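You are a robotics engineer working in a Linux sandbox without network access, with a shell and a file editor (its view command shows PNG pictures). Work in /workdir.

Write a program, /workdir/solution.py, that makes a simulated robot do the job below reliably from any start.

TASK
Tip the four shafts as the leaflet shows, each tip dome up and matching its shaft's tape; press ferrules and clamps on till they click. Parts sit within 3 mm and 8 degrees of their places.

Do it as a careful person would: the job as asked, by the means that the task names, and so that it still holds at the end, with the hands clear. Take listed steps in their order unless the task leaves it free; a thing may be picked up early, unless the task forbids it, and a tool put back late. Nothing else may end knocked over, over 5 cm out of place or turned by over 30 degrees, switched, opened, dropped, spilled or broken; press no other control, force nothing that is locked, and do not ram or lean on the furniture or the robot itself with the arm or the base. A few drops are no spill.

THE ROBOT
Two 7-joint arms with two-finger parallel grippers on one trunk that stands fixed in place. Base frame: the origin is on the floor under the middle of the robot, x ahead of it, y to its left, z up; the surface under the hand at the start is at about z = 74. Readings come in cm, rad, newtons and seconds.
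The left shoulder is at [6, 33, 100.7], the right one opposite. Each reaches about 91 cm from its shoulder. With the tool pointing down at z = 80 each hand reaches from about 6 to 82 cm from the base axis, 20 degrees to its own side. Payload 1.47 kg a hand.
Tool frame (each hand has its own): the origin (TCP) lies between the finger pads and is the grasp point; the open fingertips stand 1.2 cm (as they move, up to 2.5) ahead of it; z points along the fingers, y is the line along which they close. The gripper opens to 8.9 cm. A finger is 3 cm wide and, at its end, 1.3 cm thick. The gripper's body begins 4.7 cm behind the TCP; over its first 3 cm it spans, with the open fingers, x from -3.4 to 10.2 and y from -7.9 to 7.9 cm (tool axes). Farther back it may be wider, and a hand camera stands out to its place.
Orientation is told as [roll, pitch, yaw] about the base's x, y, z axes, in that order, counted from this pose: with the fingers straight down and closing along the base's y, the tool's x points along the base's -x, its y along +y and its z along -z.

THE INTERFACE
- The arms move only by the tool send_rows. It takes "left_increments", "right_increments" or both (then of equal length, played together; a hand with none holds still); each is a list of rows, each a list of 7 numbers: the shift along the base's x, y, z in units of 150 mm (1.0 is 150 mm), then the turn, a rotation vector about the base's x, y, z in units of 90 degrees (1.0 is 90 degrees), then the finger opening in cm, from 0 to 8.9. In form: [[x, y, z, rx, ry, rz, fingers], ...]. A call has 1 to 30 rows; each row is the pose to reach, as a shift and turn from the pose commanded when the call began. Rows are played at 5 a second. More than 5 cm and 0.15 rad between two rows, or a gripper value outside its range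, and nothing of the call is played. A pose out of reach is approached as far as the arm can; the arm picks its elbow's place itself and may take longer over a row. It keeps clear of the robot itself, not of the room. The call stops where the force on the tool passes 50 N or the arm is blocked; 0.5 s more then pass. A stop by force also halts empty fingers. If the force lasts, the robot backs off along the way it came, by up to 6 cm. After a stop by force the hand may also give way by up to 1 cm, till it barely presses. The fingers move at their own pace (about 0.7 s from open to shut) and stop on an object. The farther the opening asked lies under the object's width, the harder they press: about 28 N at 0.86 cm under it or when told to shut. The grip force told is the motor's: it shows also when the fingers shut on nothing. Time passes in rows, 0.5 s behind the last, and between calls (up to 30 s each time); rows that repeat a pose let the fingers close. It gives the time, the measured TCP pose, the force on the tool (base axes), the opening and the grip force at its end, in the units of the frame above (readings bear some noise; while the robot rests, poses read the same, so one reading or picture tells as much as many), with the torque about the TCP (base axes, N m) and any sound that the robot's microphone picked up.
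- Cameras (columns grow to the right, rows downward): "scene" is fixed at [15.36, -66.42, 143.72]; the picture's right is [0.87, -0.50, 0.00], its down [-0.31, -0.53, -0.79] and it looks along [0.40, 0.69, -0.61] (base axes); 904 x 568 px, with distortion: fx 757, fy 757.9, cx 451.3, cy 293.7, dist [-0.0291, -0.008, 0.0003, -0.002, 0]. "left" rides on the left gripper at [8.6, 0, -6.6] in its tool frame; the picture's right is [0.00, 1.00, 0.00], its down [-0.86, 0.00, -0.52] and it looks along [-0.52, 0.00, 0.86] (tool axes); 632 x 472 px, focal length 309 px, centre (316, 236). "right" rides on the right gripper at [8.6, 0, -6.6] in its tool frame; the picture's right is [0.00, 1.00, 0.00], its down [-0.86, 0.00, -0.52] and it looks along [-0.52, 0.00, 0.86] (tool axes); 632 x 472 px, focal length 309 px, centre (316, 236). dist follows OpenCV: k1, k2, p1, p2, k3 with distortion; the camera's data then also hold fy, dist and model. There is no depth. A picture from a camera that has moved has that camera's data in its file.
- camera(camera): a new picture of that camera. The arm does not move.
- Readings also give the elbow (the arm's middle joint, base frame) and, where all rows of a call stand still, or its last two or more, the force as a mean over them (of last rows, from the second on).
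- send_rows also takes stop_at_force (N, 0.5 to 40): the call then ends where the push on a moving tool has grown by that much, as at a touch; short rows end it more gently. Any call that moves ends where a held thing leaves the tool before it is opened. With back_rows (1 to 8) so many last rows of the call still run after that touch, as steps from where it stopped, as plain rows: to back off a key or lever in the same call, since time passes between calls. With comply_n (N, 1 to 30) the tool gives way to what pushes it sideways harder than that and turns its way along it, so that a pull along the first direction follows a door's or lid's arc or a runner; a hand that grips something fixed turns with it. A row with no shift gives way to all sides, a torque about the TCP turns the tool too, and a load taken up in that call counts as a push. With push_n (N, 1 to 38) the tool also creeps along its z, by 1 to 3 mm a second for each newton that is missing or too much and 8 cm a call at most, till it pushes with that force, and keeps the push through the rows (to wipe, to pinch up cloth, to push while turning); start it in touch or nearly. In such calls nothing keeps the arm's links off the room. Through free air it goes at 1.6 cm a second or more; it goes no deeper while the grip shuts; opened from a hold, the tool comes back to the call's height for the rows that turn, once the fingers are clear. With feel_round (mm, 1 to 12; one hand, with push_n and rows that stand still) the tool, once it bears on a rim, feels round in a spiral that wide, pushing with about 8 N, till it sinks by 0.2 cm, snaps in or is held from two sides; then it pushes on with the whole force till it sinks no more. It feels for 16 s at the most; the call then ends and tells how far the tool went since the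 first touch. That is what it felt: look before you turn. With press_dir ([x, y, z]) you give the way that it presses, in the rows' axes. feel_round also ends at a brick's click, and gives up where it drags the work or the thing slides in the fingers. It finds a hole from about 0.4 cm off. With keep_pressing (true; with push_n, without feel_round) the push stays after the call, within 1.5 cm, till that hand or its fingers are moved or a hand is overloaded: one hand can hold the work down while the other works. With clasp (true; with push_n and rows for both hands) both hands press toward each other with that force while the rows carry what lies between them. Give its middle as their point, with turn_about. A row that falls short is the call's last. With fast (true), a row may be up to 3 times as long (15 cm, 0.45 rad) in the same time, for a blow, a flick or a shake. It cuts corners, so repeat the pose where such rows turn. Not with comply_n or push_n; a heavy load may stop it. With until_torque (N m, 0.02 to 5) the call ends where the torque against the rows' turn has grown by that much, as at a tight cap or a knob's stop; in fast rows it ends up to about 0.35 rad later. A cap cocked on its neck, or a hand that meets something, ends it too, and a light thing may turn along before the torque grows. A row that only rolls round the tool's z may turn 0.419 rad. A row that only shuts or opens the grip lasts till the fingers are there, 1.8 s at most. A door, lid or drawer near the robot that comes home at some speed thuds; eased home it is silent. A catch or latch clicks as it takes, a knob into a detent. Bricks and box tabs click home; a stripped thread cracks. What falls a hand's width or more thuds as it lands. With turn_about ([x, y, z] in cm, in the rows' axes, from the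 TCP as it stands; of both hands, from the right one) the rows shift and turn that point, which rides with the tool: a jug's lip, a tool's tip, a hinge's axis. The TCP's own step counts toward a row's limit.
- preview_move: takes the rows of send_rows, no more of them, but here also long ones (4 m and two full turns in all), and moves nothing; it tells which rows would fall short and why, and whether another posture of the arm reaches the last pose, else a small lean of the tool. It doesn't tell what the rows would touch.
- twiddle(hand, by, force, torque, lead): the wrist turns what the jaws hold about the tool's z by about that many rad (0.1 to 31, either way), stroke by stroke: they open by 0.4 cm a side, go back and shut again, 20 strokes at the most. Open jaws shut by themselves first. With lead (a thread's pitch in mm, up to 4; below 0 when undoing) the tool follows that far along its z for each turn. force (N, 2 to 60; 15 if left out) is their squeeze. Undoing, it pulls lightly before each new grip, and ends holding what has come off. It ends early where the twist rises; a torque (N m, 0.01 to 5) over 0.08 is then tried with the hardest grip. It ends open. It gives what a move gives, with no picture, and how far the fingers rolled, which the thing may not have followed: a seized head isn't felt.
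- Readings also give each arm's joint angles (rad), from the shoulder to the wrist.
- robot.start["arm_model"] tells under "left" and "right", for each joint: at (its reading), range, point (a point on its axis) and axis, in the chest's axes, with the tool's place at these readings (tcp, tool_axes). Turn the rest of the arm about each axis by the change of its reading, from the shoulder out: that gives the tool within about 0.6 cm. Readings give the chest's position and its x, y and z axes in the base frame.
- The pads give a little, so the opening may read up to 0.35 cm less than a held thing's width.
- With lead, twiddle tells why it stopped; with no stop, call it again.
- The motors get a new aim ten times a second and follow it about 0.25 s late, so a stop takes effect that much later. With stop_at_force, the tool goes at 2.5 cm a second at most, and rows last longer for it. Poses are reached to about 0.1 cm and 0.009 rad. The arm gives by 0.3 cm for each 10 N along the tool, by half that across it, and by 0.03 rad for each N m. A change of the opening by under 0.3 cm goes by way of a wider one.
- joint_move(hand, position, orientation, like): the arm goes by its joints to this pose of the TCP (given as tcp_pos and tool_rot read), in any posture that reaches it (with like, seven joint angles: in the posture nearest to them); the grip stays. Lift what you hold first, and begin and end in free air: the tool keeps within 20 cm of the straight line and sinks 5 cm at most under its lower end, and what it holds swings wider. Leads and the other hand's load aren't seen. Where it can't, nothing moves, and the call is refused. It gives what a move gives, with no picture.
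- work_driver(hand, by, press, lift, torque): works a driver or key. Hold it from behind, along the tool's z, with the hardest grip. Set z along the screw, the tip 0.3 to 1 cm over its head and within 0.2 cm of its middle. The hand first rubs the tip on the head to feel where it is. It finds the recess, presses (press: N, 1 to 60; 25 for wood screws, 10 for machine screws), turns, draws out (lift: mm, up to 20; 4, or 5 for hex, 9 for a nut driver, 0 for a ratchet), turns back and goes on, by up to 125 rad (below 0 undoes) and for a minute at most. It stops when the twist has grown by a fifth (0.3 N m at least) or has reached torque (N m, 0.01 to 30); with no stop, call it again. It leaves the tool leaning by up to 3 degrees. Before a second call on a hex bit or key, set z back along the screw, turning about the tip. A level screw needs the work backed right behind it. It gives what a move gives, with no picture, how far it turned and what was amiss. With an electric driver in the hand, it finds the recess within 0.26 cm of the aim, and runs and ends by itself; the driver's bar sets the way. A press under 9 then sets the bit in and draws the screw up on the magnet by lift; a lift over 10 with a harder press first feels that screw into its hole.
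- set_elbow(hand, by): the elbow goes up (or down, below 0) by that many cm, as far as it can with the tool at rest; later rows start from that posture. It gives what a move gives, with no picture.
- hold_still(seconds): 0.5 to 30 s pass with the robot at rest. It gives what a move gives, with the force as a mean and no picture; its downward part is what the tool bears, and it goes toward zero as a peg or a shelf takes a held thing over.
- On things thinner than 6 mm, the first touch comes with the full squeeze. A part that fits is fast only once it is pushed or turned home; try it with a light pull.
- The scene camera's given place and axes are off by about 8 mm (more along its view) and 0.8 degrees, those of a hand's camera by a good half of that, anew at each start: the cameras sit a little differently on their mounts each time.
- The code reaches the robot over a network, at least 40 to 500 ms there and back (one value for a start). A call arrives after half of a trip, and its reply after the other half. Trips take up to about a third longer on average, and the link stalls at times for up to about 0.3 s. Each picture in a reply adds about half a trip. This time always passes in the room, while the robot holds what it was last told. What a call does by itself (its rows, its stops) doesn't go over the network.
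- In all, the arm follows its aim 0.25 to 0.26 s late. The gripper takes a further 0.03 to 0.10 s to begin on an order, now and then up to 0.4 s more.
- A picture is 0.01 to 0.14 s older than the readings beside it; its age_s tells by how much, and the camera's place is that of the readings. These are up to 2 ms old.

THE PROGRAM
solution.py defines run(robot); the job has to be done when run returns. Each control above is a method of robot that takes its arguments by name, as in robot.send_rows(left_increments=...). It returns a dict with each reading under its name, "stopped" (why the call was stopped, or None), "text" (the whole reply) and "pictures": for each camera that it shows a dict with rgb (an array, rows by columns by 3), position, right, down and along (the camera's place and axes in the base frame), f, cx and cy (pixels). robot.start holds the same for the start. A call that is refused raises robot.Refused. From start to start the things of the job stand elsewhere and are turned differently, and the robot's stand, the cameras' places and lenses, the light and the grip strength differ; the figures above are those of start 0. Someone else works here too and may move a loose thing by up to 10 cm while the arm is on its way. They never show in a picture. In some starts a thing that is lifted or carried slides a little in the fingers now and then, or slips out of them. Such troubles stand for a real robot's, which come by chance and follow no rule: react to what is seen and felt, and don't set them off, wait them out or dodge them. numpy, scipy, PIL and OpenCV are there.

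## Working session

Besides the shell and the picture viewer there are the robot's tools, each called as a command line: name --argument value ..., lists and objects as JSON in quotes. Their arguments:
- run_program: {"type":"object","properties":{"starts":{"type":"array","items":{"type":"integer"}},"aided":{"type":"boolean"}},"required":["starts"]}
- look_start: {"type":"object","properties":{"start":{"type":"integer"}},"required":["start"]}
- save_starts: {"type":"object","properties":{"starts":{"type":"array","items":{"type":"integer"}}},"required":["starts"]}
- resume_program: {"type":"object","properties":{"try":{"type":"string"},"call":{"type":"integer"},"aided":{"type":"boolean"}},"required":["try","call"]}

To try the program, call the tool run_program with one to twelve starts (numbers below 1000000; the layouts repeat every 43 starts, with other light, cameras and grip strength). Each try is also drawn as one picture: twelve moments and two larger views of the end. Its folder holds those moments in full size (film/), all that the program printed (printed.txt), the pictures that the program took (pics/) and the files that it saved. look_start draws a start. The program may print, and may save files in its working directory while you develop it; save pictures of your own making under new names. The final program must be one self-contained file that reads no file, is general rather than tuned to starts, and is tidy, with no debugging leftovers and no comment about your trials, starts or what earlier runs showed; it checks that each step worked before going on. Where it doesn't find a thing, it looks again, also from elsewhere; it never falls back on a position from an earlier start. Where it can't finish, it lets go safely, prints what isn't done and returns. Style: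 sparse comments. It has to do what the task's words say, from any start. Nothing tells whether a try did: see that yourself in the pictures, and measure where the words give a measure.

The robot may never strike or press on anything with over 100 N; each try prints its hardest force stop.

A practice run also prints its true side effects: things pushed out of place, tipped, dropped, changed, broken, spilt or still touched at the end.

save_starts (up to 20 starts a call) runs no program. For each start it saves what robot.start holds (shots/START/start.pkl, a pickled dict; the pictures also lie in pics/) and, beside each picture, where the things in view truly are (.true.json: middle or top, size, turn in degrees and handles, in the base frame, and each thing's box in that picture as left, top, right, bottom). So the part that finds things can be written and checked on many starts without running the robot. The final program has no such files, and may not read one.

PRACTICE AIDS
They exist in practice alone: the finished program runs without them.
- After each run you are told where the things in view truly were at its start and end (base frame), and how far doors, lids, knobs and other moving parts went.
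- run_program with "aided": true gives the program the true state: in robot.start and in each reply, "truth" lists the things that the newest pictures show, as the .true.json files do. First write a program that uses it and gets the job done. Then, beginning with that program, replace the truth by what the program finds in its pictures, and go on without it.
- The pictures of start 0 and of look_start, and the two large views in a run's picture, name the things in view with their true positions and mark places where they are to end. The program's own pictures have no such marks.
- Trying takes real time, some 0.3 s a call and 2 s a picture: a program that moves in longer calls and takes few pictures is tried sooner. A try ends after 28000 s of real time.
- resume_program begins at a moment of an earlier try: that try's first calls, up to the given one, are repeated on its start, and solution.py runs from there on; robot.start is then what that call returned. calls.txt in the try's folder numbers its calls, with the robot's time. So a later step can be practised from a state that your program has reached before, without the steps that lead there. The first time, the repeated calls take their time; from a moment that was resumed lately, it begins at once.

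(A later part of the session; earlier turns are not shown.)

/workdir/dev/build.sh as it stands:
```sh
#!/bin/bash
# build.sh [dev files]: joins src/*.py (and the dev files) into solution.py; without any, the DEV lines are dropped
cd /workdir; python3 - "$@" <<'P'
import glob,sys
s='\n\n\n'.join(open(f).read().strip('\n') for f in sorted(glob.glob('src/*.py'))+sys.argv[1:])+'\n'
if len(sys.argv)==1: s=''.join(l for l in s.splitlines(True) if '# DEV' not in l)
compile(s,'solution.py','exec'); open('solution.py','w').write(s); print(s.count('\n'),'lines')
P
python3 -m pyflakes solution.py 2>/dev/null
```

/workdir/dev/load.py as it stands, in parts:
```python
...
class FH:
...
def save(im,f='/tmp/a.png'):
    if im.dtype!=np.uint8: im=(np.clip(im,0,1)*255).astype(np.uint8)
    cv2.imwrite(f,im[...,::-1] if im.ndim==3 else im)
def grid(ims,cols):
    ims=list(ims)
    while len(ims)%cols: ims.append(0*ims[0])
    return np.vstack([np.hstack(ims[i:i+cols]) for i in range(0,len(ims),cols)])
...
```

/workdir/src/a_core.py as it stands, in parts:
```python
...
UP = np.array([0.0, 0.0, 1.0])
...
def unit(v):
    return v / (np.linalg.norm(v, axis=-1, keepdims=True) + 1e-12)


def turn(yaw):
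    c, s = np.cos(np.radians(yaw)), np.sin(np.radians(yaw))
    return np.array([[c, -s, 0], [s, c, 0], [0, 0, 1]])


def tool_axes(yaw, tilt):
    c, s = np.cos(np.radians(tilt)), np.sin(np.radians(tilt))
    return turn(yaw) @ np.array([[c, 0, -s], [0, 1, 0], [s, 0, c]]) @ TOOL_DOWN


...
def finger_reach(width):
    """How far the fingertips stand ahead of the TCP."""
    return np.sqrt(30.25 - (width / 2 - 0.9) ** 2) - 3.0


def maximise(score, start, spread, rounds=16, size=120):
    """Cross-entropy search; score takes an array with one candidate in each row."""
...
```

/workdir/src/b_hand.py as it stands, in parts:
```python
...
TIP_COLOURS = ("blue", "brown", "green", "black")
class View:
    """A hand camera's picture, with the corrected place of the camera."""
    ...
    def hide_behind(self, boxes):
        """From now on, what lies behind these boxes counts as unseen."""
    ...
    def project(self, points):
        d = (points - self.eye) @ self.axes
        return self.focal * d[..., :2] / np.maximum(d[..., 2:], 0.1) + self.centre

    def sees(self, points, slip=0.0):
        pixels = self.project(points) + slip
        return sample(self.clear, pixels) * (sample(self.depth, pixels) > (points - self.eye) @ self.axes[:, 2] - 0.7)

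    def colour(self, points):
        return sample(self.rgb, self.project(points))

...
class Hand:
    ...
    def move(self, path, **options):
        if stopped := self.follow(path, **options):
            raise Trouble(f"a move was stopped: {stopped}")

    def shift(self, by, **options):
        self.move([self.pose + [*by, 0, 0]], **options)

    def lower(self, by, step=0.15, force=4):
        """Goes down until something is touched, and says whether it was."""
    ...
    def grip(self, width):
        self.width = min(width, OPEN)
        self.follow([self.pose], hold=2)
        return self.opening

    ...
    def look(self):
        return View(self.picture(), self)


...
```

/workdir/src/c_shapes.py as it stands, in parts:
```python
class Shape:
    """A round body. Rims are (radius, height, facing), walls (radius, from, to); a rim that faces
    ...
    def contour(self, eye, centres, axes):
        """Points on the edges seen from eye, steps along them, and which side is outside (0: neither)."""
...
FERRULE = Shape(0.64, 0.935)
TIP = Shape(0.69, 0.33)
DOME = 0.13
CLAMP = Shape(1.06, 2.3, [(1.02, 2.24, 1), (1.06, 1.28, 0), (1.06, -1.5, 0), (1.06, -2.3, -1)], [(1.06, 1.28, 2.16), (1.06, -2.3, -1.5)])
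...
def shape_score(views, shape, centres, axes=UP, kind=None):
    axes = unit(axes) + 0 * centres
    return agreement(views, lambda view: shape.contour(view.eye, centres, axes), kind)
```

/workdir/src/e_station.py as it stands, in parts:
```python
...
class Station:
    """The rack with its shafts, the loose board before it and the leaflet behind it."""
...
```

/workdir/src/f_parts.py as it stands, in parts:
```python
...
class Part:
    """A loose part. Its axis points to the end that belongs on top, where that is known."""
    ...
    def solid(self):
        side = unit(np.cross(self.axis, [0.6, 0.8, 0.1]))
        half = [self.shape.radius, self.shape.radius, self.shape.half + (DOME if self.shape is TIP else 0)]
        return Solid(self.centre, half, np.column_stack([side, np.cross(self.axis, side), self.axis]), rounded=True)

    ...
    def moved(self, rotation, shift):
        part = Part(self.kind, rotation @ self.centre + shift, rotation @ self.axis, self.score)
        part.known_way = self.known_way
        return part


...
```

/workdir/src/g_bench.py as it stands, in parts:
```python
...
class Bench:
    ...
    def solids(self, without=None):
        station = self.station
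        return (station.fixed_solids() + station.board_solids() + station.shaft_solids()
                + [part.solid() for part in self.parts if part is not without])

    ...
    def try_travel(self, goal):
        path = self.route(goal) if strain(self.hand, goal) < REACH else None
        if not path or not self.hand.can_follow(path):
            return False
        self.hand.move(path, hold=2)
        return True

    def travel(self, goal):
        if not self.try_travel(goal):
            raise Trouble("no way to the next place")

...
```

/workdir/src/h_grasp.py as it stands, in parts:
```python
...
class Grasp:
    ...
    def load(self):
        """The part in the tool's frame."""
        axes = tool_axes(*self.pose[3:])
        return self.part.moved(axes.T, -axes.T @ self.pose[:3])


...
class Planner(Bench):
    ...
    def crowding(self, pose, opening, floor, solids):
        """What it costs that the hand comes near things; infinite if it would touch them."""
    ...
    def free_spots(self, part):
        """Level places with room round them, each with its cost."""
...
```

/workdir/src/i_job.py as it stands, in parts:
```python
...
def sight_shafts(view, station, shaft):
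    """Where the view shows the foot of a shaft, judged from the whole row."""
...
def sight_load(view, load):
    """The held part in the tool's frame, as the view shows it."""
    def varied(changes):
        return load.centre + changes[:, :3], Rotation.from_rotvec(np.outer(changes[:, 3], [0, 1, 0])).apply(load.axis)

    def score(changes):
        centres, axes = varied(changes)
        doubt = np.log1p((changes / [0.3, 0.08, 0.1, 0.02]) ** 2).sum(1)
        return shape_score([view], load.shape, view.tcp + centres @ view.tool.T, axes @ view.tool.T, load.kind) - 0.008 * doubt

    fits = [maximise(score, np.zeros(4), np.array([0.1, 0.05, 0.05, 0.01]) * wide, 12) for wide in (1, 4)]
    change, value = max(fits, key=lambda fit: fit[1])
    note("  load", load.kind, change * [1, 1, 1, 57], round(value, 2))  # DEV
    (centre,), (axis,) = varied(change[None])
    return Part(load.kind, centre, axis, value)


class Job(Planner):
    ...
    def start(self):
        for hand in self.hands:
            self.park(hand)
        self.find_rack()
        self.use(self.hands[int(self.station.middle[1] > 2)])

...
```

View /workdir/runs/011_start29/film.png

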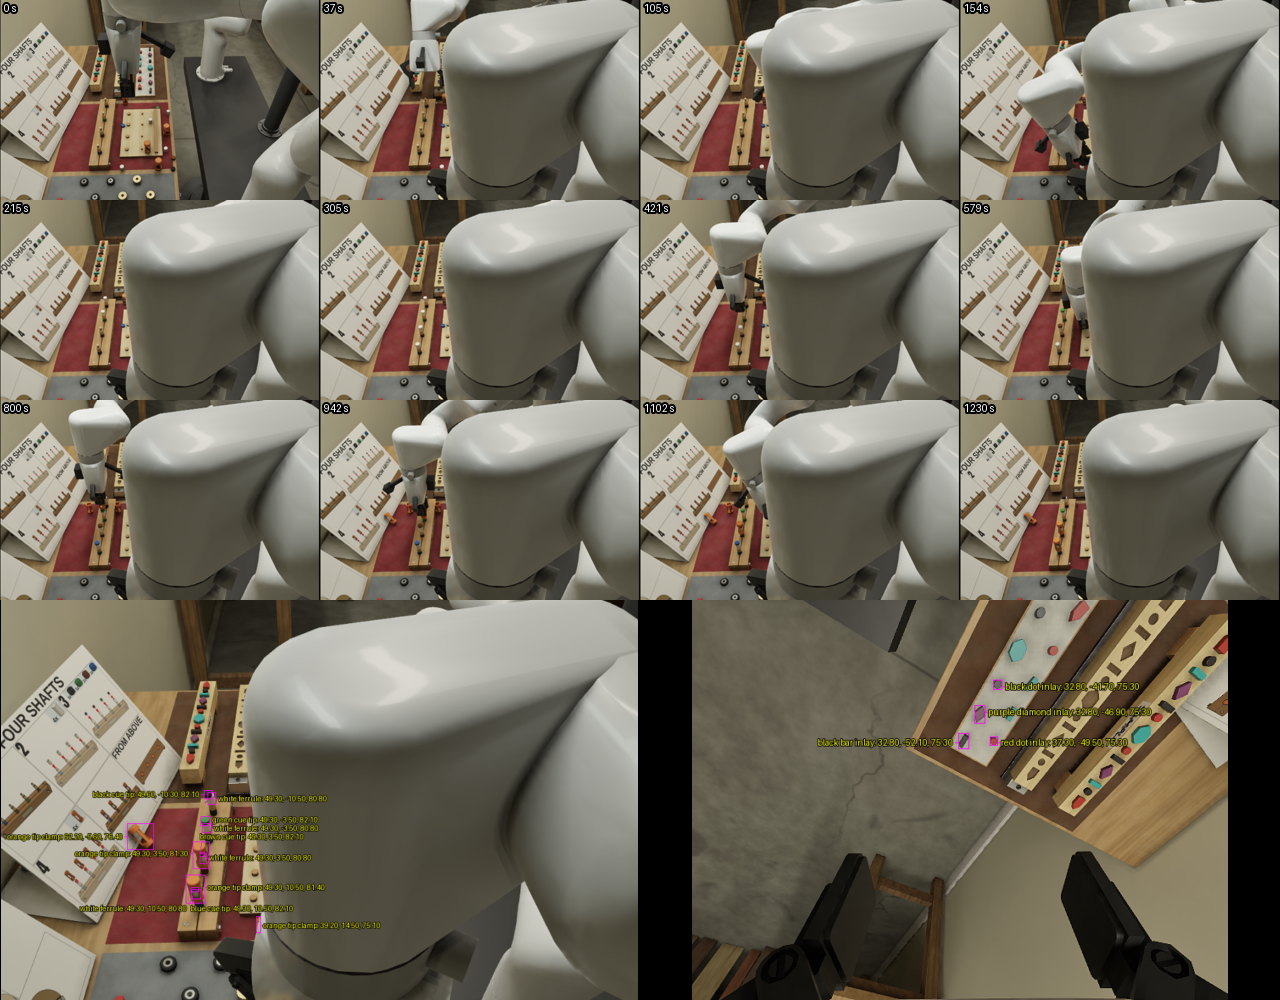

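```bash
cd /workdir && grep -v "\[pic" runs/011_start29/log.txt | cut -c1-170 | awk '/===== 1 0/{f=1} /===== 1 2/{f=0} /===== 2 0/{f=1} f' | grep -v "top votes\|^   [a-z]" | head -120
```

```text
===== 1 0 293.8
inspect 3 black [26.13 15.69 74.33] [-0.01 -0.05  1.  ] 3 0.58 True <black [26.1, 15.6, 74.4] 0>
plan fit 0.51 [  26.13   15.69   76.65 -180.      0.  ] [0.   0.   2.32] 2.88
hover [ 0.11 -0.16  0.  ] 0.4 [ 0.11 -0.18 -0.73] <black [26.1, 15.6, 74.4] 0>
  rows {'stop_at_force': 4} 324.1 [26.0, 15.66, 76.48] [0.5, -0.7, 0.2] [' row 7 : asked']
  down True -0.75 0.15
  grip 1.34 15.1 [0.2, 0.0, -0.5]
  load black [ 0.02 -0.03  0.05  0.48] 0.4
  shafts [-0.01 -0.   -0.01] 0.5
aim [ 0.19  0.16 -0.9 ] [-0.17 -0.15  0.04] <black [49.2, -10.6, 83.0] 3> [ 49.14 -10.65  82.82]
  load black [-0.03  0.    0.04  0.5 ] 0.39
  shafts [ 0.07  0.07 -0.07] 0.48
aim [-0.05  0.   -0.79] [-0.07 -0.08 -0.09] <black [49.4, -10.5, 82.9] 3> [ 49.47 -10.42  82.66]
  rows {'stop_at_force': 3} 343.1 [49.43, -10.41, 84.37] [-0.6, -0.5, 0.0] [' row 8 : asked']
  pinch 1.39 [-2.9, -0.1, 0.9]
  pinch 1.32 [-0.4, -2.6, 0.4]
side 35 0
===== 1 1 377.7
inspect 3 green [ 30.25 -11.74  74.22] [-0.01 -0.03  1.  ] 2 0.55 True <green [30.2, -11.7, 74.4] 0>
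plan fit 1.4 [  30.1   -12.58   76.53 -100.      0.  ] [0.85 0.   2.32] 2.88
hover [ 0.06 -0.03  0.  ] 0.52 [-0.09  0.04  0.14] <green [30.2, -11.7, 74.4] 0>
  rows {'stop_at_force': 4} 412.0 [30.27, -12.51, 76.53] [-1.4, -1.0, 0.3] [' row 4 : asked']
  down True 0.29 0.15
  grip 1.35 15.3 [-0.3, 0.0, -0.2]
  load green [ 0.16  0.   -0.05  0.24] 0.39
  shafts [ 0.1   0.08 -0.14] 0.47
aim [ 0.45  0.02 -0.8 ] [-0.18  0.04 -0.29] <green [48.9, -3.5, 82.9] 3> [48.98 -3.44 82.6 ]
  load green [-0.03  0.    0.01 -0.33] 0.38
  shafts [ 0.05  0.02 -0.02] 0.48
aim [-0.15  0.05 -0.94] [-0.11 -0.07 -0.12] <green [49.5, -3.6, 83.1] 3> [49.53 -3.52 82.86]
  load green [ 0.01 -0.    0.   -0.16] 0.38
  shafts [ 0.12  0.14 -0.03] 0.48
aim [-0.04 -0.11 -0.86] [ 0.01  0.16 -0.18] <green [49.4, -3.4, 83.0] 3> [49.49 -3.24 82.76]
  load green [-0.01  0.    0.01 -0.13] 0.38
  shafts [-0.02 -0.04 -0.01] 0.48
aim [ 0.04  0.01 -0.9 ] [-0.19 -0.01 -0.15] <green [49.3, -3.5, 83.1] 4> [49.27 -3.53 82.83]
  rows {'stop_at_force': 3} 433.9 [50.37, -3.53, 84.31] [-0.2, -0.1, 0.5] [' row 11 : asked']
  pinch 1.32 [-0.8, -1.1, 0.7]
  pinch 1.31 [-0.5, 2.7, 0.3]
side 35 0
===== 2 0 636.4
inspect 3 clamp [ 42.85 -14.97  76.15] [0.01 0.   1.  ] 0 0.51 True <orange [42.8, -15.0, 76.3] 0>
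plan fit 0.31 [  42.85  -14.97   79.35 -180.      0.  ] [0.  0.  3.2] 3.62
hover [0.07 0.1  0.  ] 0.42 [ 0.11 -0.07 -0.09] <orange [42.8, -15.0, 76.3] 0>
  down False 3.0 3.0
  grip 2.04 17.6 [-0.5, -0.4, 0.0]
  load clamp [ 0.54 -0.05 -0.2   0.36] 0.36
  shafts [ 0.14  0.05 -0.06] 0.46
aim [ 0.7   0.01 -1.14] [ 0.02  0.11 -0.02] <orange [49.2, -10.5, 85.6] 0> [ 48.8  -10.44  85.79]
  load clamp [ 0.09 -0.01 -0.07  0.54] 0.36
  shafts [0.02 0.23 0.08] 0.48
aim [ 0.14  0.04 -1.01] [-0.13  0.26  0.17] <orange [49.8, -10.5, 85.5] 0> [ 49.27 -10.29  85.8 ]
  load clamp [ 0.07 -0.01 -0.06  0.27] 0.37
  shafts [0.08 0.06 0.05] 0.48
aim [ 0.14  0.06 -0.88] [-0.13  0.05  0.05] <orange [49.9, -10.5, 85.2] 0> [ 49.34 -10.47  85.64]
  load clamp [ 0.02  0.   -0.02  0.08] 0.37
  shafts [ 0.03  0.16 -0.07] 0.49
aim [ 0.07 -0.02 -0.97] [-0.22  0.16 -0.01] <orange [50.0, -10.4, 85.3] 0> [ 49.36 -10.3   85.61]
  load clamp [ 0.02 -0.   -0.02 -0.04] 0.35
  shafts [ 0.04 -0.03 -0.07] 0.47
aim [-0.07  0.01 -0.86] [-0.13 -0.03 -0.07] <orange [50.2, -10.4, 85.2] 0> [ 49.51 -10.52  85.5 ]
  load clamp [ 0.01 -0.   -0.01 -0.04] 0.38
  shafts [0.07 0.13 0.01] 0.49
aim [ 0.09  0.01 -0.91] [-0.18  0.11  0.01] <orange [50.0, -10.4, 85.3] 0> [ 49.38 -10.37  85.63]
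  rows {'stop_at_force': 3} 693.4 [50.21, -10.31, 87.94] [0.0, 0.2, 1.1] [' row 7 : asked']
  clamp True -0.43 False
TROUBLE the clamp did not click
===== 2 0 698.5
inspect 3 clamp [34.16  8.92 77.11] [-0. -0.  1.] 0 0.57 True <orange [34.1, 8.9, 77.3] 0>
plan fit 0.0 [  34.16    8.92   80.31 -180.      0.  ] [0.  0.  3.2] 3.62
hover [-0.04 -0.01  0.  ] 0.47 [0.03 0.   0.08] <orange [34.1, 8.9, 77.3] 0>
  down False 3.0 3.0
  grip 2.08 16.5 [0.7, -0.5, 0.2]
  load clamp [ 0.   -0.02  0.   -0.68] 0.4
  shafts [ 0.2  -0.09  0.01] 0.46
aim [ 0.28  0.12 -0.92] [-0.09 -0.15  0.04] <orange [49.0, -10.6, 85.8] 1> [ 49.24 -10.68  85.64]
  load clamp [-0.07  0.    0.02 -0.78] 0.41
  shafts [ 0.09  0.03 -0.11] 0.48
aim [-0.13 -0.07 -0.93] [-0.15  0.03 -0.03] <orange [49.3, -10.4, 85.9] 1> [ 49.51 -10.38  85.53]
  load clamp [-0.02 -0.    0.02  0.03] 0.41
  shafts [-0.02 -0.05 -0.12] 0.47
aim [-0.11 -0.01 -0.83] [-0.17 -0.03 -0.1 ] <orange [49.2, -10.5, 85.8] 1> [ 49.38 -10.51  85.42]
  load clamp [-0.    0.    0.    0.02] 0.42
  shafts [0.03 0.08 0.03] 0.48
aim [ 0.06 -0.07 -1.  ] [-0.19  0.17  0.15] <orange [49.1, -10.4, 85.9] 1> [ 49.26 -10.32  85.74]
  load clamp [ 0.01 -0.   -0.01 -0.33] 0.4
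  shafts [0.03 0.1  0.02] 0.46
aim [ 0.02  0.08 -0.88] [-0.21  0.12  0.11] <orange [49.1, -10.6, 85.8] 1> [ 49.29 -10.45  85.61]
  load clamp [-0.01  0.    0.01  0.34] 0.39
  shafts [ 0.01  0.04 -0.02] 0.46
aim [-0.07  0.   -0.91] [-0.16  0.05  0.09] <orange [49.2, -10.5, 85.8] 1> [ 49.37 -10.44  85.6 ]
  rows {'stop_at_force': 3} 754.6 [49.28, -10.48, 87.73] [-0.5, -0.1, -0.3] [' row 12 : asked']
  clamp True 0.1 False
TROUBLE the clamp did not click
===== 2 1 759.8
inspect 3 clamp [27.57  1.04 76.1 ] [-0. -0.  1.] 0 0.51 True <orange [27.5, 1.0, 76.3] 0>
plan fit 0.0 [  27.57    1.04   79.3  -180.      0.  ] [0.  0.  3.2] 3.62
hover [-0.14 -0.04  0.  ] 0.41 [-0.15 -0.03 -0.06] <orange [27.5, 1.0, 76.3] 0>
  down False 3.0 3.0
  grip 2.07 16.1 [-0.3, 0.4, 0.0]
  load clamp [-0.17  0.04  0.04 -0.06] 0.38
  shafts [ 0.14  0.09 -0.01] 0.44
aim [ 0.07 -0.06 -0.81] [-0.07  0.12 -0.06] <orange [49.2, -3.5, 85.8] 0> [49.41 -3.34 85.51]
  load clamp [-0.03  0.    0.03 -0.09] 0.4
  shafts [-0.08  0.06  0.03] 0.47
aim [-0.08  0.09 -0.86] [-0.24 -0.01 -0.02] <orange [49.3, -3.6, 85.9] 0> [49.34 -3.52 85.6 ]
  load clamp [-0.01 -0.    0.01  0.09] 0.39
  shafts [ 0.02 -0.   -0.08] 0.45
aim [ 0.03  0.02 -0.92] [-0.18 -0.07 -0.1 ] <orange [49.2, -3.6, 85.9] 0> [49.32 -3.5  85.55]
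  rows {'stop_at_force': 3} 806.9 [49.23, -3.45, 87.67] [-0.8, -0.7, 1.6] [' row 14 : asked']
  clamp True 0.34 False
TROUBLE the clamp did not click
===== 2 1 811.9
inspect 3 clamp [30.81 14.84 76.07] [0. 0. 1.] 0 0.5 True <orange [30.7, 14.9, 76.3] 0>
plan fit 0.0 [  30.81   14.84   79.26 -180.      0.  ] [0.  0.  3.2] 3.62
hover [0.02 0.04 0.  ] 0.42 [-0.07 -0.06 -0.12] <orange [30.7, 14.9, 76.3] 0>
  down False 3.0 3.0
  grip 2.08 16.3 [0.3, 0.7, -0.4]
  load clamp [-0.09  0.03 -0.05  0.03] 0.34
  shafts [-0.01 -0.05  0.02] 0.41
```

```bash
cd /workdir && cat >> dev/load.py <<'E'
def note(*a): pass
def run_pics(d):
    K=[]; f=open(d+'/kept.pkl','rb')
    while True:
        try: K.append(pickle.load(f))
        except EOFError: break
    files=[x for x in sorted(glob.glob(d+'/pics/*.png'),key=lambda x:int(x.split('/')[-1].split('_')[0])) if not x.split('/')[-1].startswith('000_')]
    assert len(files)>=len(K),(len(files),len(K))
    for k,x in zip(K,files): k['file']=x
    return K
def view_of(k):
    return View(dict(k['pic'],rgb=cv2.imread(k['file'])[...,::-1],opening=k['opening']),FH(mount=k['mount'],gains=k['gains']))
def crop(v,point,r=70,size=300,label='',contours=(),dy=0):
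    m=v.project(np.array(point))+[0,dy]; k=size/2/r
    im=cv2.warpAffine((np.clip(v.rgb,0,1)**.7*255).astype(np.uint8),np.array([[k,0,size/2-k*m[0]],[0,k,size/2-k*m[1]]]),(size,size),flags=cv2.INTER_CUBIC)
    for shape,c,a in contours:
        P,T,o=shape.contour(v.eye,np.array([c],float),unit(np.array([a],float))); ok=np.linalg.norm(T[0],axis=1)>1e-6
        for q,s in zip((v.project(P[0][ok])-m)*k+size/2,v.sees(P[0][ok])): cv2.circle(im,tuple(np.round(q).astype(int)),1,(0,255,255) if s>.5 else (255,0,255),-1)
    cv2.putText(im,label,(2,12),0,.42,(255,255,0)); return im
E
cat > /tmp/v1.py <<'E'
exec(open('dev/load.py').read())
K=run_pics('runs/011_start29'); ims=[]; last=None; n={}
for i,k in enumerate(K):
    if k['load'] and (not K[i-1]['load']):
        kind=k['load'][0]; g='tip' if kind in TIP_COLOURS else kind; n[g]=n.get(g,0)+1
        if n[g]>(4 if g=='clamp' else 2): continue
        v=view_of(k); L=sight_load(v,Part(*k['load'],0)).moved(v.tool,v.tcp)
        ims.append(crop(v,L.centre,85 if g=='clamp' else 60,330,f"{i} {kind}",[(L.shape,L.centre,L.axis)],-20))
save(grid(ims,4))
E
OMP_NUM_THREADS=1 python3 /tmp/v1.py
```

```text
(no output)
```

View /tmp/a.png

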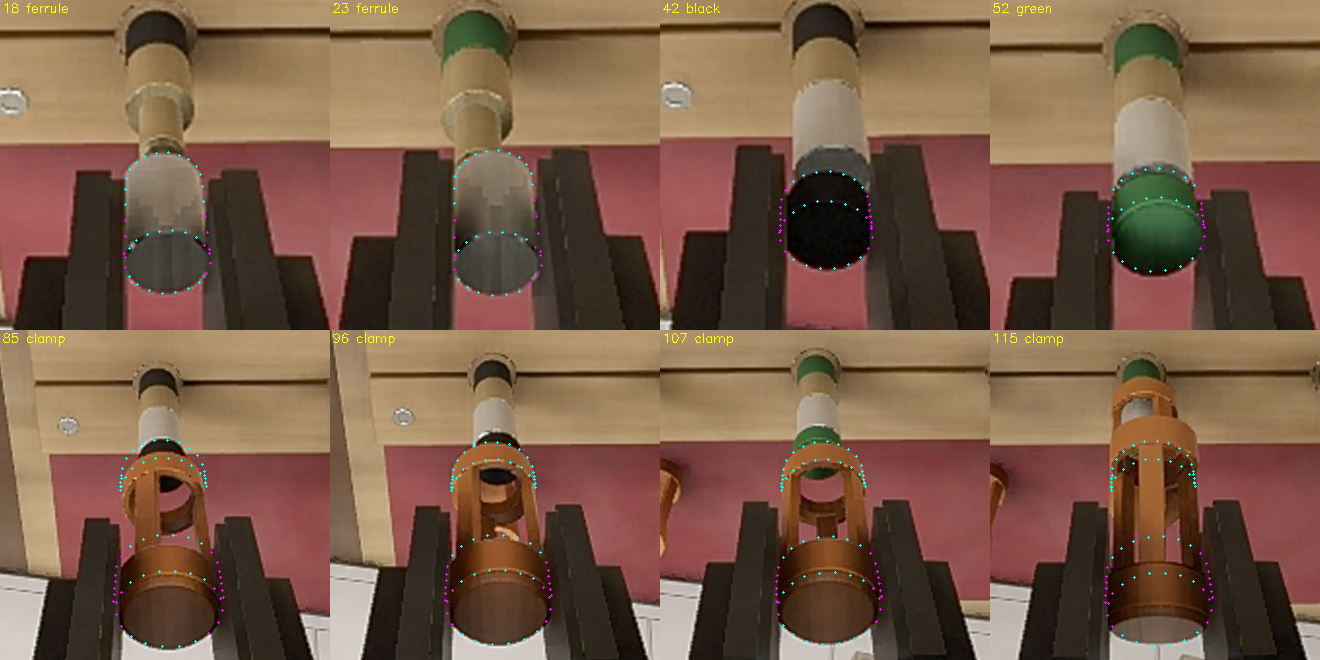

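```bash
cd /workdir && grep -v "\[pic" runs/011_start29/log.txt | cut -c1-170 | awk '/===== 2 2/{f=1} f' | grep "aim\|rows\|  clamp T\|  clamp F\|====\|TROUB" | head -24; cat > /tmp/v2.py <<'E'
exec(open('dev/load.py').read())
K=run_pics('runs/011_start29'); ims=[]
for i,k in enumerate(K[:-1]):
    if k['load'] and k['load'][0]=='clamp' and not K[i+1]['load']:
        v=view_of(k); L=Part(*k['load'],0).moved(v.tool,v.tcp); ims.append(crop(v,L.centre-1.8*UP,50,300,f"{i}"))
ims=ims[:4]+ims[4:]+[0*ims[0]]*(8-len(ims))
for i,k in enumerate(K[:-1]):
    if k['pose'][4]>24 and k['pose'][2]<90 and K[i-1]['opening']<4:
        v=view_of(k); c=min(([49.3,y,82] for y in (-10.5,-3.5,3.5,10.5)),key=lambda c:abs(c[1]-v.tcp[1])); ims.append(crop(v,c,30,300,f"{i} {k['pose'][4]}"))
save(grid(ims,4))
E
OMP_NUM_THREADS=1 python3 /tmp/v2.py
```

```text
===== 2 2 873.1
  rows {} 944.5 [49.15, -3.47, 85.86] [0.6, -0.8, 0.4] ['heard: pop']
aim [-0.05 -0.12 -0.78] [ 0.02  0.2  -0.06] <orange [49.3, 3.6, 85.7] 1> [49.37  3.69 85.52]
aim [-0.16  0.08 -0.91] [0.27 0.08 0.05] <orange [49.4, 3.4, 85.9] 1> [49.58  3.45 85.74]
aim [ 0.01 -0.06 -0.82] [ 0.24  0.05 -0.09] <orange [49.2, 3.6, 85.8] 1> [49.39  3.5  85.57]
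aim [ 0.1   0.02 -0.86] [ 0.15  0.04 -0.15] <orange [49.1, 3.5, 85.8] 1> [49.31  3.43 85.59]
aim [-0.02  0.02 -0.8 ] [ 0.1   0.15 -0.19] <orange [49.2, 3.5, 85.8] 1> [49.37  3.56 85.59]
  clamp False 3.8 False
  rows {'push_n': 12} 976.0 [49.4, 3.43, 84.39] [-4.3, -5.1, 12.8] ['heard: snap']
===== 2 3 981.4
  rows {'stop_at_force': 4} 1026.0 [32.19, 14.55, 77.23] [-0.5, -0.1, 0.4] [' row 5 : asked']
  rows {'stop_at_force': 4} 1070.3 [38.33, -2.1, 78.94] [-0.1, -1.1, 0.8] [' row 10 : asked']
aim [-0.06 -0.08 -0.52] [-0.07  0.03 -0.2 ] <orange [49.3, 10.6, 85.4] 0> [49.37 10.49 85.23]
aim [-0.04  0.03 -0.84] [-0.05  0.13 -0.2 ] <orange [49.3, 10.5, 85.8] 0> [49.36 10.51 85.57]
aim [ 0.03  0.04 -0.81] [-0.14  0.05 -0.24] <orange [49.2, 10.5, 85.8] 0> [49.24 10.44 85.58]
aim [-0.09 -0.09 -0.93] [ 0.01  0.24 -0.3 ] <orange [49.3, 10.6, 85.9] 0> [49.42 10.68 85.6 ]
aim [ 0.07 -0.09 -0.97] [-0.04  0.21 -0.13] <orange [49.1, 10.6, 85.9] 0> [49.29 10.56 85.74]
aim [-0.08  0.15 -0.9 ] [ 0.02  0.18 -0.07] <orange [49.3, 10.4, 85.9] 0> [49.43 10.44 85.71]
  rows {'stop_at_force': 3} 1139.1 [49.11, 10.69, 87.94] [0.5, -0.1, 0.2] [' row 14 : asked']
  clamp True 0.38 False
TROUBLE the clamp did not click
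===== 2 3 1143.9
TROUBLE no way to grip the part
```

View /tmp/a.png

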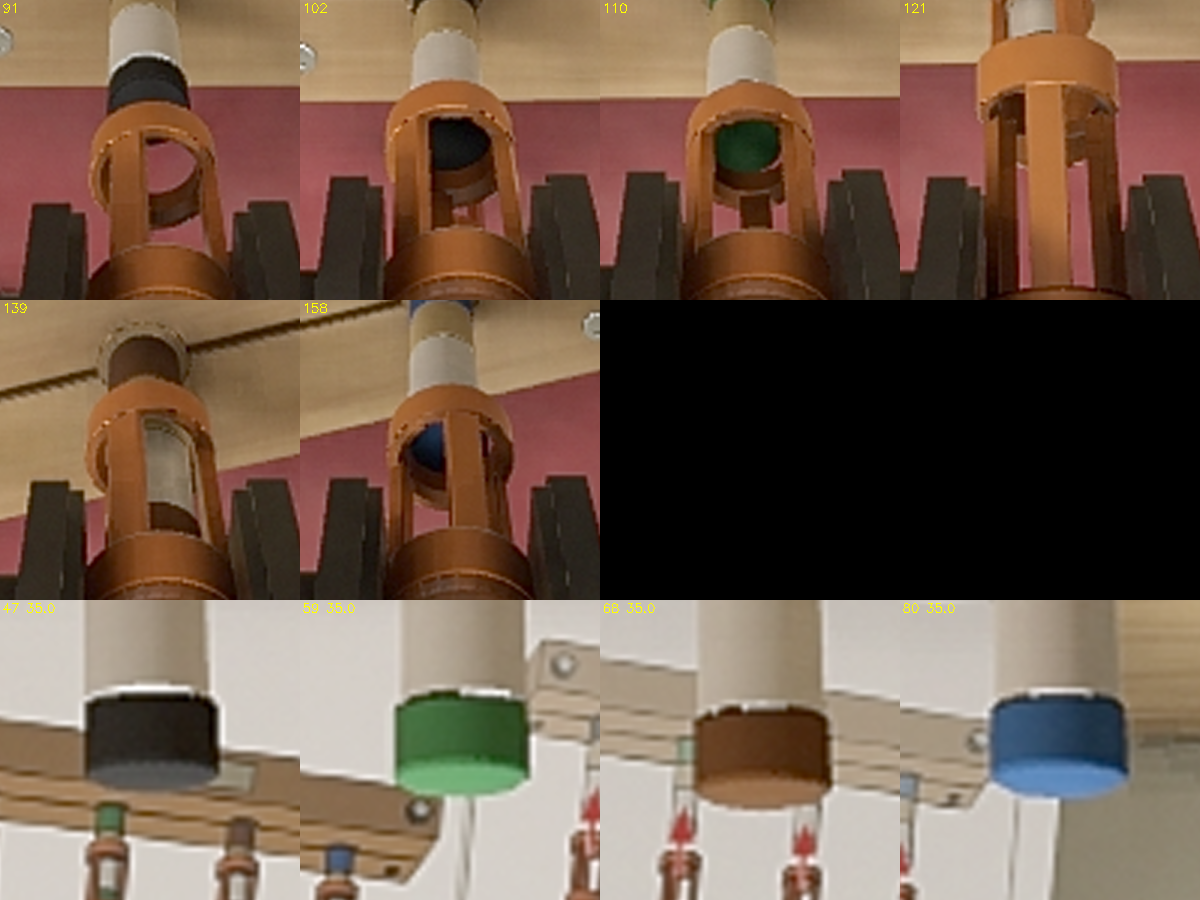

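```bash
cd /workdir && cat > dev/exp1.py <<'E'
def run(robot):
    job = Job(robot); job.start(); hand, S = job.hand, job.station
    hand.grip(2.0)
    def where(k):
        v = hand.look(); return v.tcp - (sight_shafts(v, S, k) - S.shafts[k])
    for k in (0, 2):
        home = np.array([*(S.shafts[k] + 14 * UP), -15, 0]); job.travel(home); last = where(k); note("RES start", last - hand.pose[:3])
        def step(name, path, **o):
            nonlocal last
            before = hand.pose[:3].copy(); hand.move([hand.pose + [*p, 0, 0] for p in path], **o); now = where(k)
            note("RES", name, hand.pose[:3] - before, now - last, now - hand.pose[:3]); last = now
        for d in ([0, 0, 0], [.06, 0, 0], [.06, 0, 0], [.06, 0, 0], [-.1, 0, 0], [-.1, 0, 0], [0, .06, 0], [0, .06, 0], [0, .06, 0], [0, -.1, 0], [0, -.1, 0]):
            step("plain", [d])
        for _ in range(4): step("lift", [[0, 0, 1.5], [0, 0, 0]], step=0.8)
        for _ in range(4): step("slowlift", [[0, 0, 0.6], [0, 0, 0]], step=0.15)
        for _ in range(4): step("down", [[0, 0, -0.6]], step=0.12, stop_at_force=3)
    spot = min(job.free_spots(None), key=lambda s: s[0])[1]; note("RES spot", spot)
    hand.grip(1.5)
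    for tilt in (0, -30, -45, -60, 0, 15, 30):
        for yaw in (-180, -150, -210, -120, -90, -60, -30, 0)[::1 if tilt <= 0 else -1]:
            axes = tool_axes(yaw, tilt); corner = axes @ [1.5 * np.sign(tilt), 0, finger_reach(1.5)]
            pose = np.array([*(spot - corner), yaw, tilt]); job.focus = spot
            if job.crowding(pose, 1.5, spot[2], job.solids()) < 1.5 and job.try_travel(pose + [0, 0, 0.7, 0, 0]):
                touched = hand.lower(1.5, step=0.1); v = hand.look()
                note("RES touch", tilt, yaw, touched, (v.tcp + v.tool @ axes.T @ corner)[2], hand.pose[2] + corner[2], hand.reading[hand.side + "_force"]); hand.shift(UP); break
E
dev/build.sh dev/dev.py dev/exp1.py
```

```text
1494 lines
```

run_program --starts '[29]' --aided true

```text
start 29: the program ran to its end; ended at 284 s after 175 calls; force stops 0; side effects: none; picture: runs/012_start29/film.png
truly, at the start (base frame, cm): blue cue tip middle [42.8, -2.2, 75.4], turned -24.0 degrees; brown cue tip middle [25.7, 11.5, 74.4], turned -72.0 degrees; green cue tip middle [30.2, -11.7, 74.4], turned 33.0 degrees; black cue tip middle [26.1, 15.6, 74.4], turned 50.0 degrees; white ferrule middle [26.3, -8.6, 74.9], turned 127.0 degrees; orange tip clamp middle [30.7, 14.9, 76.3], turned 45.0 degrees; white ferrule middle [33.0, -3.6, 75.9], turned -48.0 degrees; orange tip clamp middle [34.1, 8.9, 77.3], turned -165.0 degrees; white ferrule middle [42.1, 15.0, 74.9], turned 85.0 degrees; orange tip clamp middle [42.8, -15.0, 76.3], turned 59.0 degrees; white ferrule middle [28.1, 8.5, 74.9], turned 17.0 degrees; orange tip clamp middle [27.5, 1.0, 76.3], turned 96.0 degrees; brass thumb nut middle [37.3, 19.3, 74.7], turned -90.0 degrees; tip parts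 board middle [36.2, 0.0, 74.8], turned -90.0 degrees; black rubber wheel middle [45.3, 19.3, 74.5], turned -90.0 degrees; brass thumb nut middle [41.3, 24.5, 74.7], turned -90.0 degrees
truly, at the end (base frame, cm): blue cue tip middle [42.8, -2.2, 75.4], turned -24.0 degrees; brown cue tip middle [25.7, 11.5, 74.4], turned -72.0 degrees; green cue tip middle [30.2, -11.7, 74.4], turned 33.0 degrees; black cue tip middle [26.1, 15.6, 74.4], turned 50.0 degrees; white ferrule middle [26.3, -8.6, 74.9], turned 127.0 degrees; orange tip clamp middle [30.7, 14.9, 76.3], turned 45.0 degrees; white ferrule middle [33.0, -3.6, 75.9], turned -48.0 degrees; orange tip clamp middle [34.1, 8.9, 77.3], turned -165.0 degrees; white ferrule middle [42.1, 15.0, 74.9], turned 85.0 degrees; orange tip clamp middle [42.8, -15.0, 76.3], turned 59.0 degrees; white ferrule middle [28.1, 8.5, 74.9], turned 17.0 degrees; orange tip clamp middle [27.5, 1.0, 76.3], turned 96.0 degrees; tip parts board middle [36.2, 0.0, 74.8], turned -90.0 degrees; brass thumb nut middle [37.3, 19.3, 74.7], turned -90.0 degrees; black rubber wheel middle [45.3, 19.3, 74.5], turned -90.0 degrees; black bar inlay middle [32.8, -20.9, 75.3], turned -6.0 degrees
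```

```bash
cd /workdir && grep RES runs/012_start29/log.txt | cut -c5-
```

```text
start [-0.11  0.14  0.03]
plain [0. 0. 0.] [ 0.01  0.01 -0.01] [-0.1   0.15  0.02]
plain [0.06 0.   0.  ] [ 0.1   0.   -0.01] [-0.06  0.16  0.01]
plain [0.06 0.   0.  ] [-0.  0.  0.] [-0.12  0.16  0.02]
plain [0.06 0.   0.  ] [ 0.13 -0.05  0.03] [-0.05  0.11  0.04]
plain [-0.1  0.   0. ] [ 0.01  0.02 -0.02] [0.06 0.13 0.02]
plain [-0.1  0.   0. ] [-0.15 -0.03  0.07] [0.01 0.1  0.1 ]
plain [0.   0.06 0.  ] [ 0.06  0.04 -0.06] [0.07 0.08 0.03]
plain [0.   0.06 0.  ] [-0.06 -0.05  0.06] [ 0.01 -0.02  0.1 ]
plain [0.   0.06 0.  ] [ 0.1   0.18 -0.09] [0.11 0.1  0.01]
plain [ 0.  -0.1  0. ] [-0.05 -0.11  0.03] [0.07 0.09 0.04]
plain [ 0.  -0.1  0. ] [ 0.01 -0.09  0.  ] [0.08 0.1  0.04]
lift [0. 0. 0.] [-0.   -0.08  0.04] [0.08 0.02 0.07]
lift [0. 0. 0.] [-0.12  0.03 -0.14] [-0.04  0.06 -0.07]
lift [0. 0. 0.] [ 0.06 -0.03  0.02] [ 0.02  0.03 -0.05]
lift [0. 0. 0.] [ 0.06 -0.02 -0.07] [ 0.07  0.   -0.12]
slowlift [0. 0. 0.] [-0.05  0.04  0.07] [ 0.02  0.04 -0.05]
slowlift [0. 0. 0.] [ 0.04  0.05 -0.  ] [ 0.06  0.09 -0.06]
slowlift [0. 0. 0.] [-0.09 -0.06  0.07] [-0.03  0.03  0.01]
slowlift [0. 0. 0.] [ 0.09  0.03 -0.02] [ 0.07  0.07 -0.01]
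down [ 0.   0.  -0.6] [-0.04  0.   -0.61] [ 0.03  0.07 -0.01]
down [ 0.   0.  -0.6] [ 0.   -0.05 -0.56] [0.03 0.02 0.03]
down [ 0.   0.  -0.6] [ 0.08 -0.   -0.66] [ 0.11  0.02 -0.03]
down [ 0.   0.  -0.6] [-0.05  0.09 -0.62] [ 0.06  0.11 -0.05]
start [-0.03  0.08 -0.08]
plain [0. 0. 0.] [ 0.   -0.    0.01] [-0.03  0.08 -0.07]
plain [0.06 0.   0.  ] [ 0.11 -0.01  0.08] [0.02 0.07 0.  ]
plain [0.06 0.   0.  ] [-0.    0.    0.01] [-0.04  0.07  0.01]
plain [0.06 0.   0.  ] [ 0.09  0.01 -0.07] [-0.01  0.08 -0.06]
plain [-0.1  0.   0. ] [-0.08  0.04  0.  ] [ 0.01  0.12 -0.06]
plain [-0.1  0.   0. ] [-0.18 -0.05  0.07] [-0.07  0.07  0.01]
plain [0.   0.06 0.  ] [ 0.01  0.02 -0.01] [-0.06  0.03  0.01]
plain [0.   0.06 0.  ] [ 0.09 -0.03 -0.02] [ 0.03 -0.06 -0.02]
plain [0.   0.06 0.  ] [-0.01  0.1   0.  ] [ 0.03 -0.02 -0.01]
plain [ 0.  -0.1  0. ] [ 0.11 -0.1  -0.  ] [ 0.13 -0.02 -0.02]
plain [ 0.  -0.1  0. ] [-0.02 -0.09 -0.  ] [ 0.12 -0.02 -0.02]
lift [0. 0. 0.] [-0.12  0.11 -0.04] [-0.    0.09 -0.06]
lift [0. 0. 0.] [ 0.04 -0.06  0.06] [ 0.04  0.03 -0.  ]
lift [0. 0. 0.] [-0.07 -0.04 -0.07] [-0.03 -0.01 -0.07]
lift [0. 0. 0.] [0.   0.03 0.04] [-0.02  0.02 -0.03]
slowlift [0. 0. 0.] [ 0.08 -0.03 -0.08] [ 0.06 -0.   -0.11]
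slowlift [0. 0. 0.] [-0.08  0.01  0.  ] [-0.03  0.01 -0.1 ]
slowlift [0. 0. 0.] [0.03 0.01 0.  ] [ 0.    0.02 -0.1 ]
slowlift [0. 0. 0.] [-0.06 -0.01  0.16] [-0.05  0.    0.06]
down [ 0.   0.  -0.6] [ 0.07 -0.01 -0.69] [ 0.02 -0.01 -0.03]
down [ 0.   0.  -0.6] [ 0.04  0.04 -0.61] [ 0.06  0.03 -0.04]
down [ 0.   0.  -0.6] [ 0.   -0.   -0.65] [ 0.06  0.03 -0.08]
down [ 0.   0.  -0.6] [-0.02  0.05 -0.51] [0.05 0.07 0.  ]
spot [38.44  0.03 74.93]
touch 0 -180 True 74.9 75.11 [0.6, -0.2, 0.3]
touch -30 -180 True 74.93 75.05 [-0.1, -0.7, 0.4]
touch -45 -150 True 74.93 75.0 [-0.5, 0.4, 0.5]
touch -60 -120 True 75.05 75.06 [0.5, -1.2, 0.2]
touch 0 -180 True 74.87 75.01 [-0.4, 0.5, 0.4]
touch 15 -30 True 75.01 74.96 [0.1, -0.9, 1.2]
touch 30 -30 True 74.91 75.01 [-0.5, 0.3, -0.7]
```

```bash
cd /workdir && cat > /tmp/cal.py <<'E'
exec(open('dev/load.py').read())
K=run_pics('runs/011_start29'); S=Station(np.array([49.3,0,74.]),0); data={'ferrule':[],'tip':[],'clamp':[]}
for i,k in enumerate(K):
    if not k['load'] or abs(k['pose'][0]-49.3)>1.5 or not K[i+1]['load']: continue
    v=view_of(k); kind=k['load'][0]; g='tip' if kind in TIP_COLOURS else kind
    L=Part(*k['load'],0).moved(v.tool,v.tcp); T=[t for t in k['truth'] if t['name'].endswith(('cue tip','ferrule','tip clamp'))]
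    t=min(T,key=lambda t:np.linalg.norm(np.array(t['centre'])-L.centre))
    if t['tilt']>4: continue
    for j,f in enumerate(S.shafts): S.stacks[j]=min(3,sum(np.linalg.norm((np.array(x['centre'])-f)[:2])<.5 and 79<x['centre'][2]<82.3 for x in T if x is not t))
    j=np.abs(S.shafts[:,1]-L.centre[1]).argmin(); v.hide_behind([L.solid()]); sh=sight_shafts(v,S,j)-S.shafts[j]; v.depth[:]=999
    data[g].append((v,np.array(t['centre'])+sh,kind,sh))
for g in data: print(g,len(data[g]),'shaft shift',np.mean([d[3] for d in data[g]],0))
def total(D,shape,dz=0):
    return np.mean([shape_score([v],shape,(c+[0,0,dz])[None],UP,kind)[0] for v,c,kind,_ in D])
from scipy.optimize import minimize
def opt(name,make,x0,D):
    r=minimize(lambda x:-total(D,make(x)),x0,method='Powell',options=dict(xtol=.005,ftol=1e-4,direc=np.eye(len(x0))*.03),bounds=[(a-.3,a+.3) for a in x0]); print(name,r.x,round(-r.fun,3),round(total(D,make(x0)),3))
opt('ferrule',lambda x:Shape(x[0],0,[(x[0],x[1],1),(x[0],x[2],-1)],[(x[0],x[2],x[1])]),[.64,.935,-.935],data['ferrule'])
opt('tip',lambda x:Shape(x[0],0,[(x[0],x[1],1),(x[0],x[2],-1)],[(x[0],x[2],x[1])]),[.69,.27,-.39],data['tip'])
opt('clamp',lambda x:Shape(x[0],0,[(x[1],x[2],1),(x[0],x[3],0),(x[0],x[4],0),(x[0],x[5],-1)],[(x[0],x[3],2.1),(x[0],x[5],x[4])]),[1.06,1.02,2.24,1.28,-1.5,-2.3],data['clamp'])
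ims=[]
for g,r0 in (('ferrule',.64),('tip',.69),('clamp',1.06)):
    h=np.arange(-3,5,.01); an=np.radians(np.arange(-88,88,1.)); acc=0
    for v,c,_,_ in data[g]:
        to=unit((v.eye-c)*[1,1,0]); b=np.cross(UP,to)
        acc=acc+v.colour(c+h[None,:,None]*UP+r0*(np.cos(an)[:,None,None]*to+np.sin(an)[:,None,None]*b))
    im=(np.clip(acc/len(data[g]),0,1)**.6*255).astype(np.uint8).copy()
    for x in np.arange(-2.5,5,.5): cv2.line(im,(int(round((x+3)*100)),80),(int(round((x+3)*100)),96 if x else 110),(0,255,255))
    ims.append(im)
save(grid(ims,1))
E
OMP_NUM_THREADS=1 python3 /tmp/cal.py
```

```text
ferrule 4 shaft shift [ 0.11  0.02 -0.16]
tip 11 shaft shift [ 0.06  0.08 -0.17]
clamp 26 shaft shift [ 0.07  0.04 -0.11]
ferrule [ 0.64  0.9  -0.96] 0.378 0.366
tip [ 0.66  0.25 -0.5 ] 0.352 0.33
clamp [ 1.02  1.01  2.17  1.26 -1.44 -2.37] 0.372 0.33
```

View /tmp/a.png

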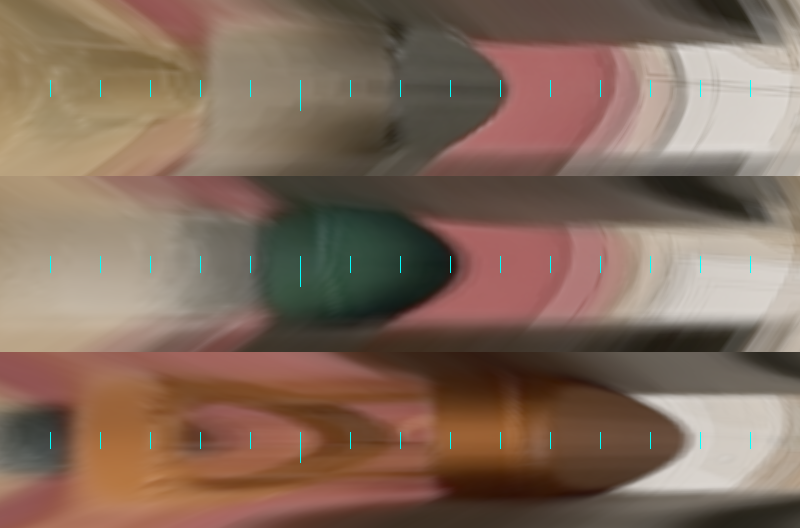

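```bash
cd /workdir && python3 - <<'E'
p='src/c_shapes.py'; s=open(p).read()
import re
s=re.sub(r'CLAMP = Shape.*','CLAMP = Shape(1.03, 2.3, [(1.0, 2.2, 1), (1.03, 1.29, 0), (1.03, -1.47, 0), (1.03, -2.32, -1)], [(1.03, 1.29, 2.12), (1.03, -2.32, -1.47)])',s)
s=s.replace('TIP = Shape(0.69, 0.33)','TIP = Shape(0.675, 0.34)').replace('DOME = 0.13','DOME = 0.12')
open(p,'w').write(s)
p='src/i_job.py'; s=open(p).read()
s=s.replace('''    fits = [maximise(score, np.zeros(4), np.array([0.1, 0.05, 0.05, 0.01]) * wide, 12) for wide in (1, 4)]''','''    fits = [maximise(score, np.zeros(4), np.array([0.1, 0.05, 0.05, 0.01]) * wide, 12) for wide in (0.6, 1.5, 4)]''')
open(p,'w').write(s)
E
cat > /tmp/cal2.py <<'E'
exec(open('dev/load.py').read())
def one(d):
  K=run_pics(d); R=[]
  for i,k in enumerate(K[:-1]):
    if not k['load'] or not K[i+1]['load'] and k['load'][0]!='ferrule': continue
    if not K[i-1]['load']: load0=k['load']
    v=view_of(k); kind=k['load'][0]; g='tip' if kind in TIP_COLOURS else kind
    L=Part(*k['load'],0).moved(v.tool,v.tcp); T=[t for t in k['truth'] if t['name'].endswith(('cue tip','ferrule','tip clamp'))]
    O=np.array([round((L.centre[0]-4.3)/5)*5+4.3,RACKY[d],74.]); S=Station(O,0)
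    t=min(T,key=lambda t:np.linalg.norm(np.array(t['centre'])-L.centre))
    if t['tilt']>4 or L.centre[2]<81: continue
    for j,f in enumerate(S.shafts): S.stacks[j]=min(3,sum(np.linalg.norm((np.array(x['centre'])-f)[:2])<.5 and 79<x['centre'][2]<82.3 for x in T if x is not t))
    F=sight_load(v,Part(*load0,0)); L=F.moved(v.tool,v.tcp)
    j=np.abs(S.shafts[:,1]-L.centre[1]).argmin(); v.hide_behind([L.solid()]); sh=sight_shafts(v,S,j)-S.shafts[j]
    R.append((g,i,(L.centre-sh-t['centre'])@turn(k['pose'][3]),F.centre-load0[1],F.score,sh,F.axis[0]*57))
  return R
RACKY={a.split(':')[0]:float(a.split(':')[1]) for a in sys.argv[1:]}
for d in RACKY:
  R=one(d)
  for g in ('ferrule','tip','clamp'):
    E=np.array([r[2] for r in R if r[0]==g])
    if len(E): print(d,g,len(E),'err',np.median(E,0),E.std(0),'change',np.median([r[3] for r in R if r[0]==g],0),'shaft',np.median([r[5] for r in R if r[0]==g],0),[(r[1],r[2]) for r in R if r[0]==g and np.abs(r[2]-np.median(E,0)).max()>.2])
E
OMP_NUM_THREADS=1 python3 /tmp/cal2.py runs/011_start29:0
```

```text
runs/011_start29 ferrule 8 err [-0.02  0.   -0.01] [0.05 0.03 0.05] change [-0.11  0.02  0.22] shaft [ 0.09  0.05 -0.12] []
runs/011_start29 tip 11 err [-0.09 -0.   -0.  ] [0.07 0.04 0.09] change [ 0.11 -0.01  0.02] shaft [ 0.07  0.08 -0.14] []
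runs/011_start29 clamp 26 err [ 0.01  0.01 -0.02] [0.1  0.03 0.08] change [ 0.01 -0.01 -0.01] shaft [ 0.06  0.05 -0.09] [(135, array([ 0.34,  0.08, -0.2 ]))]
```

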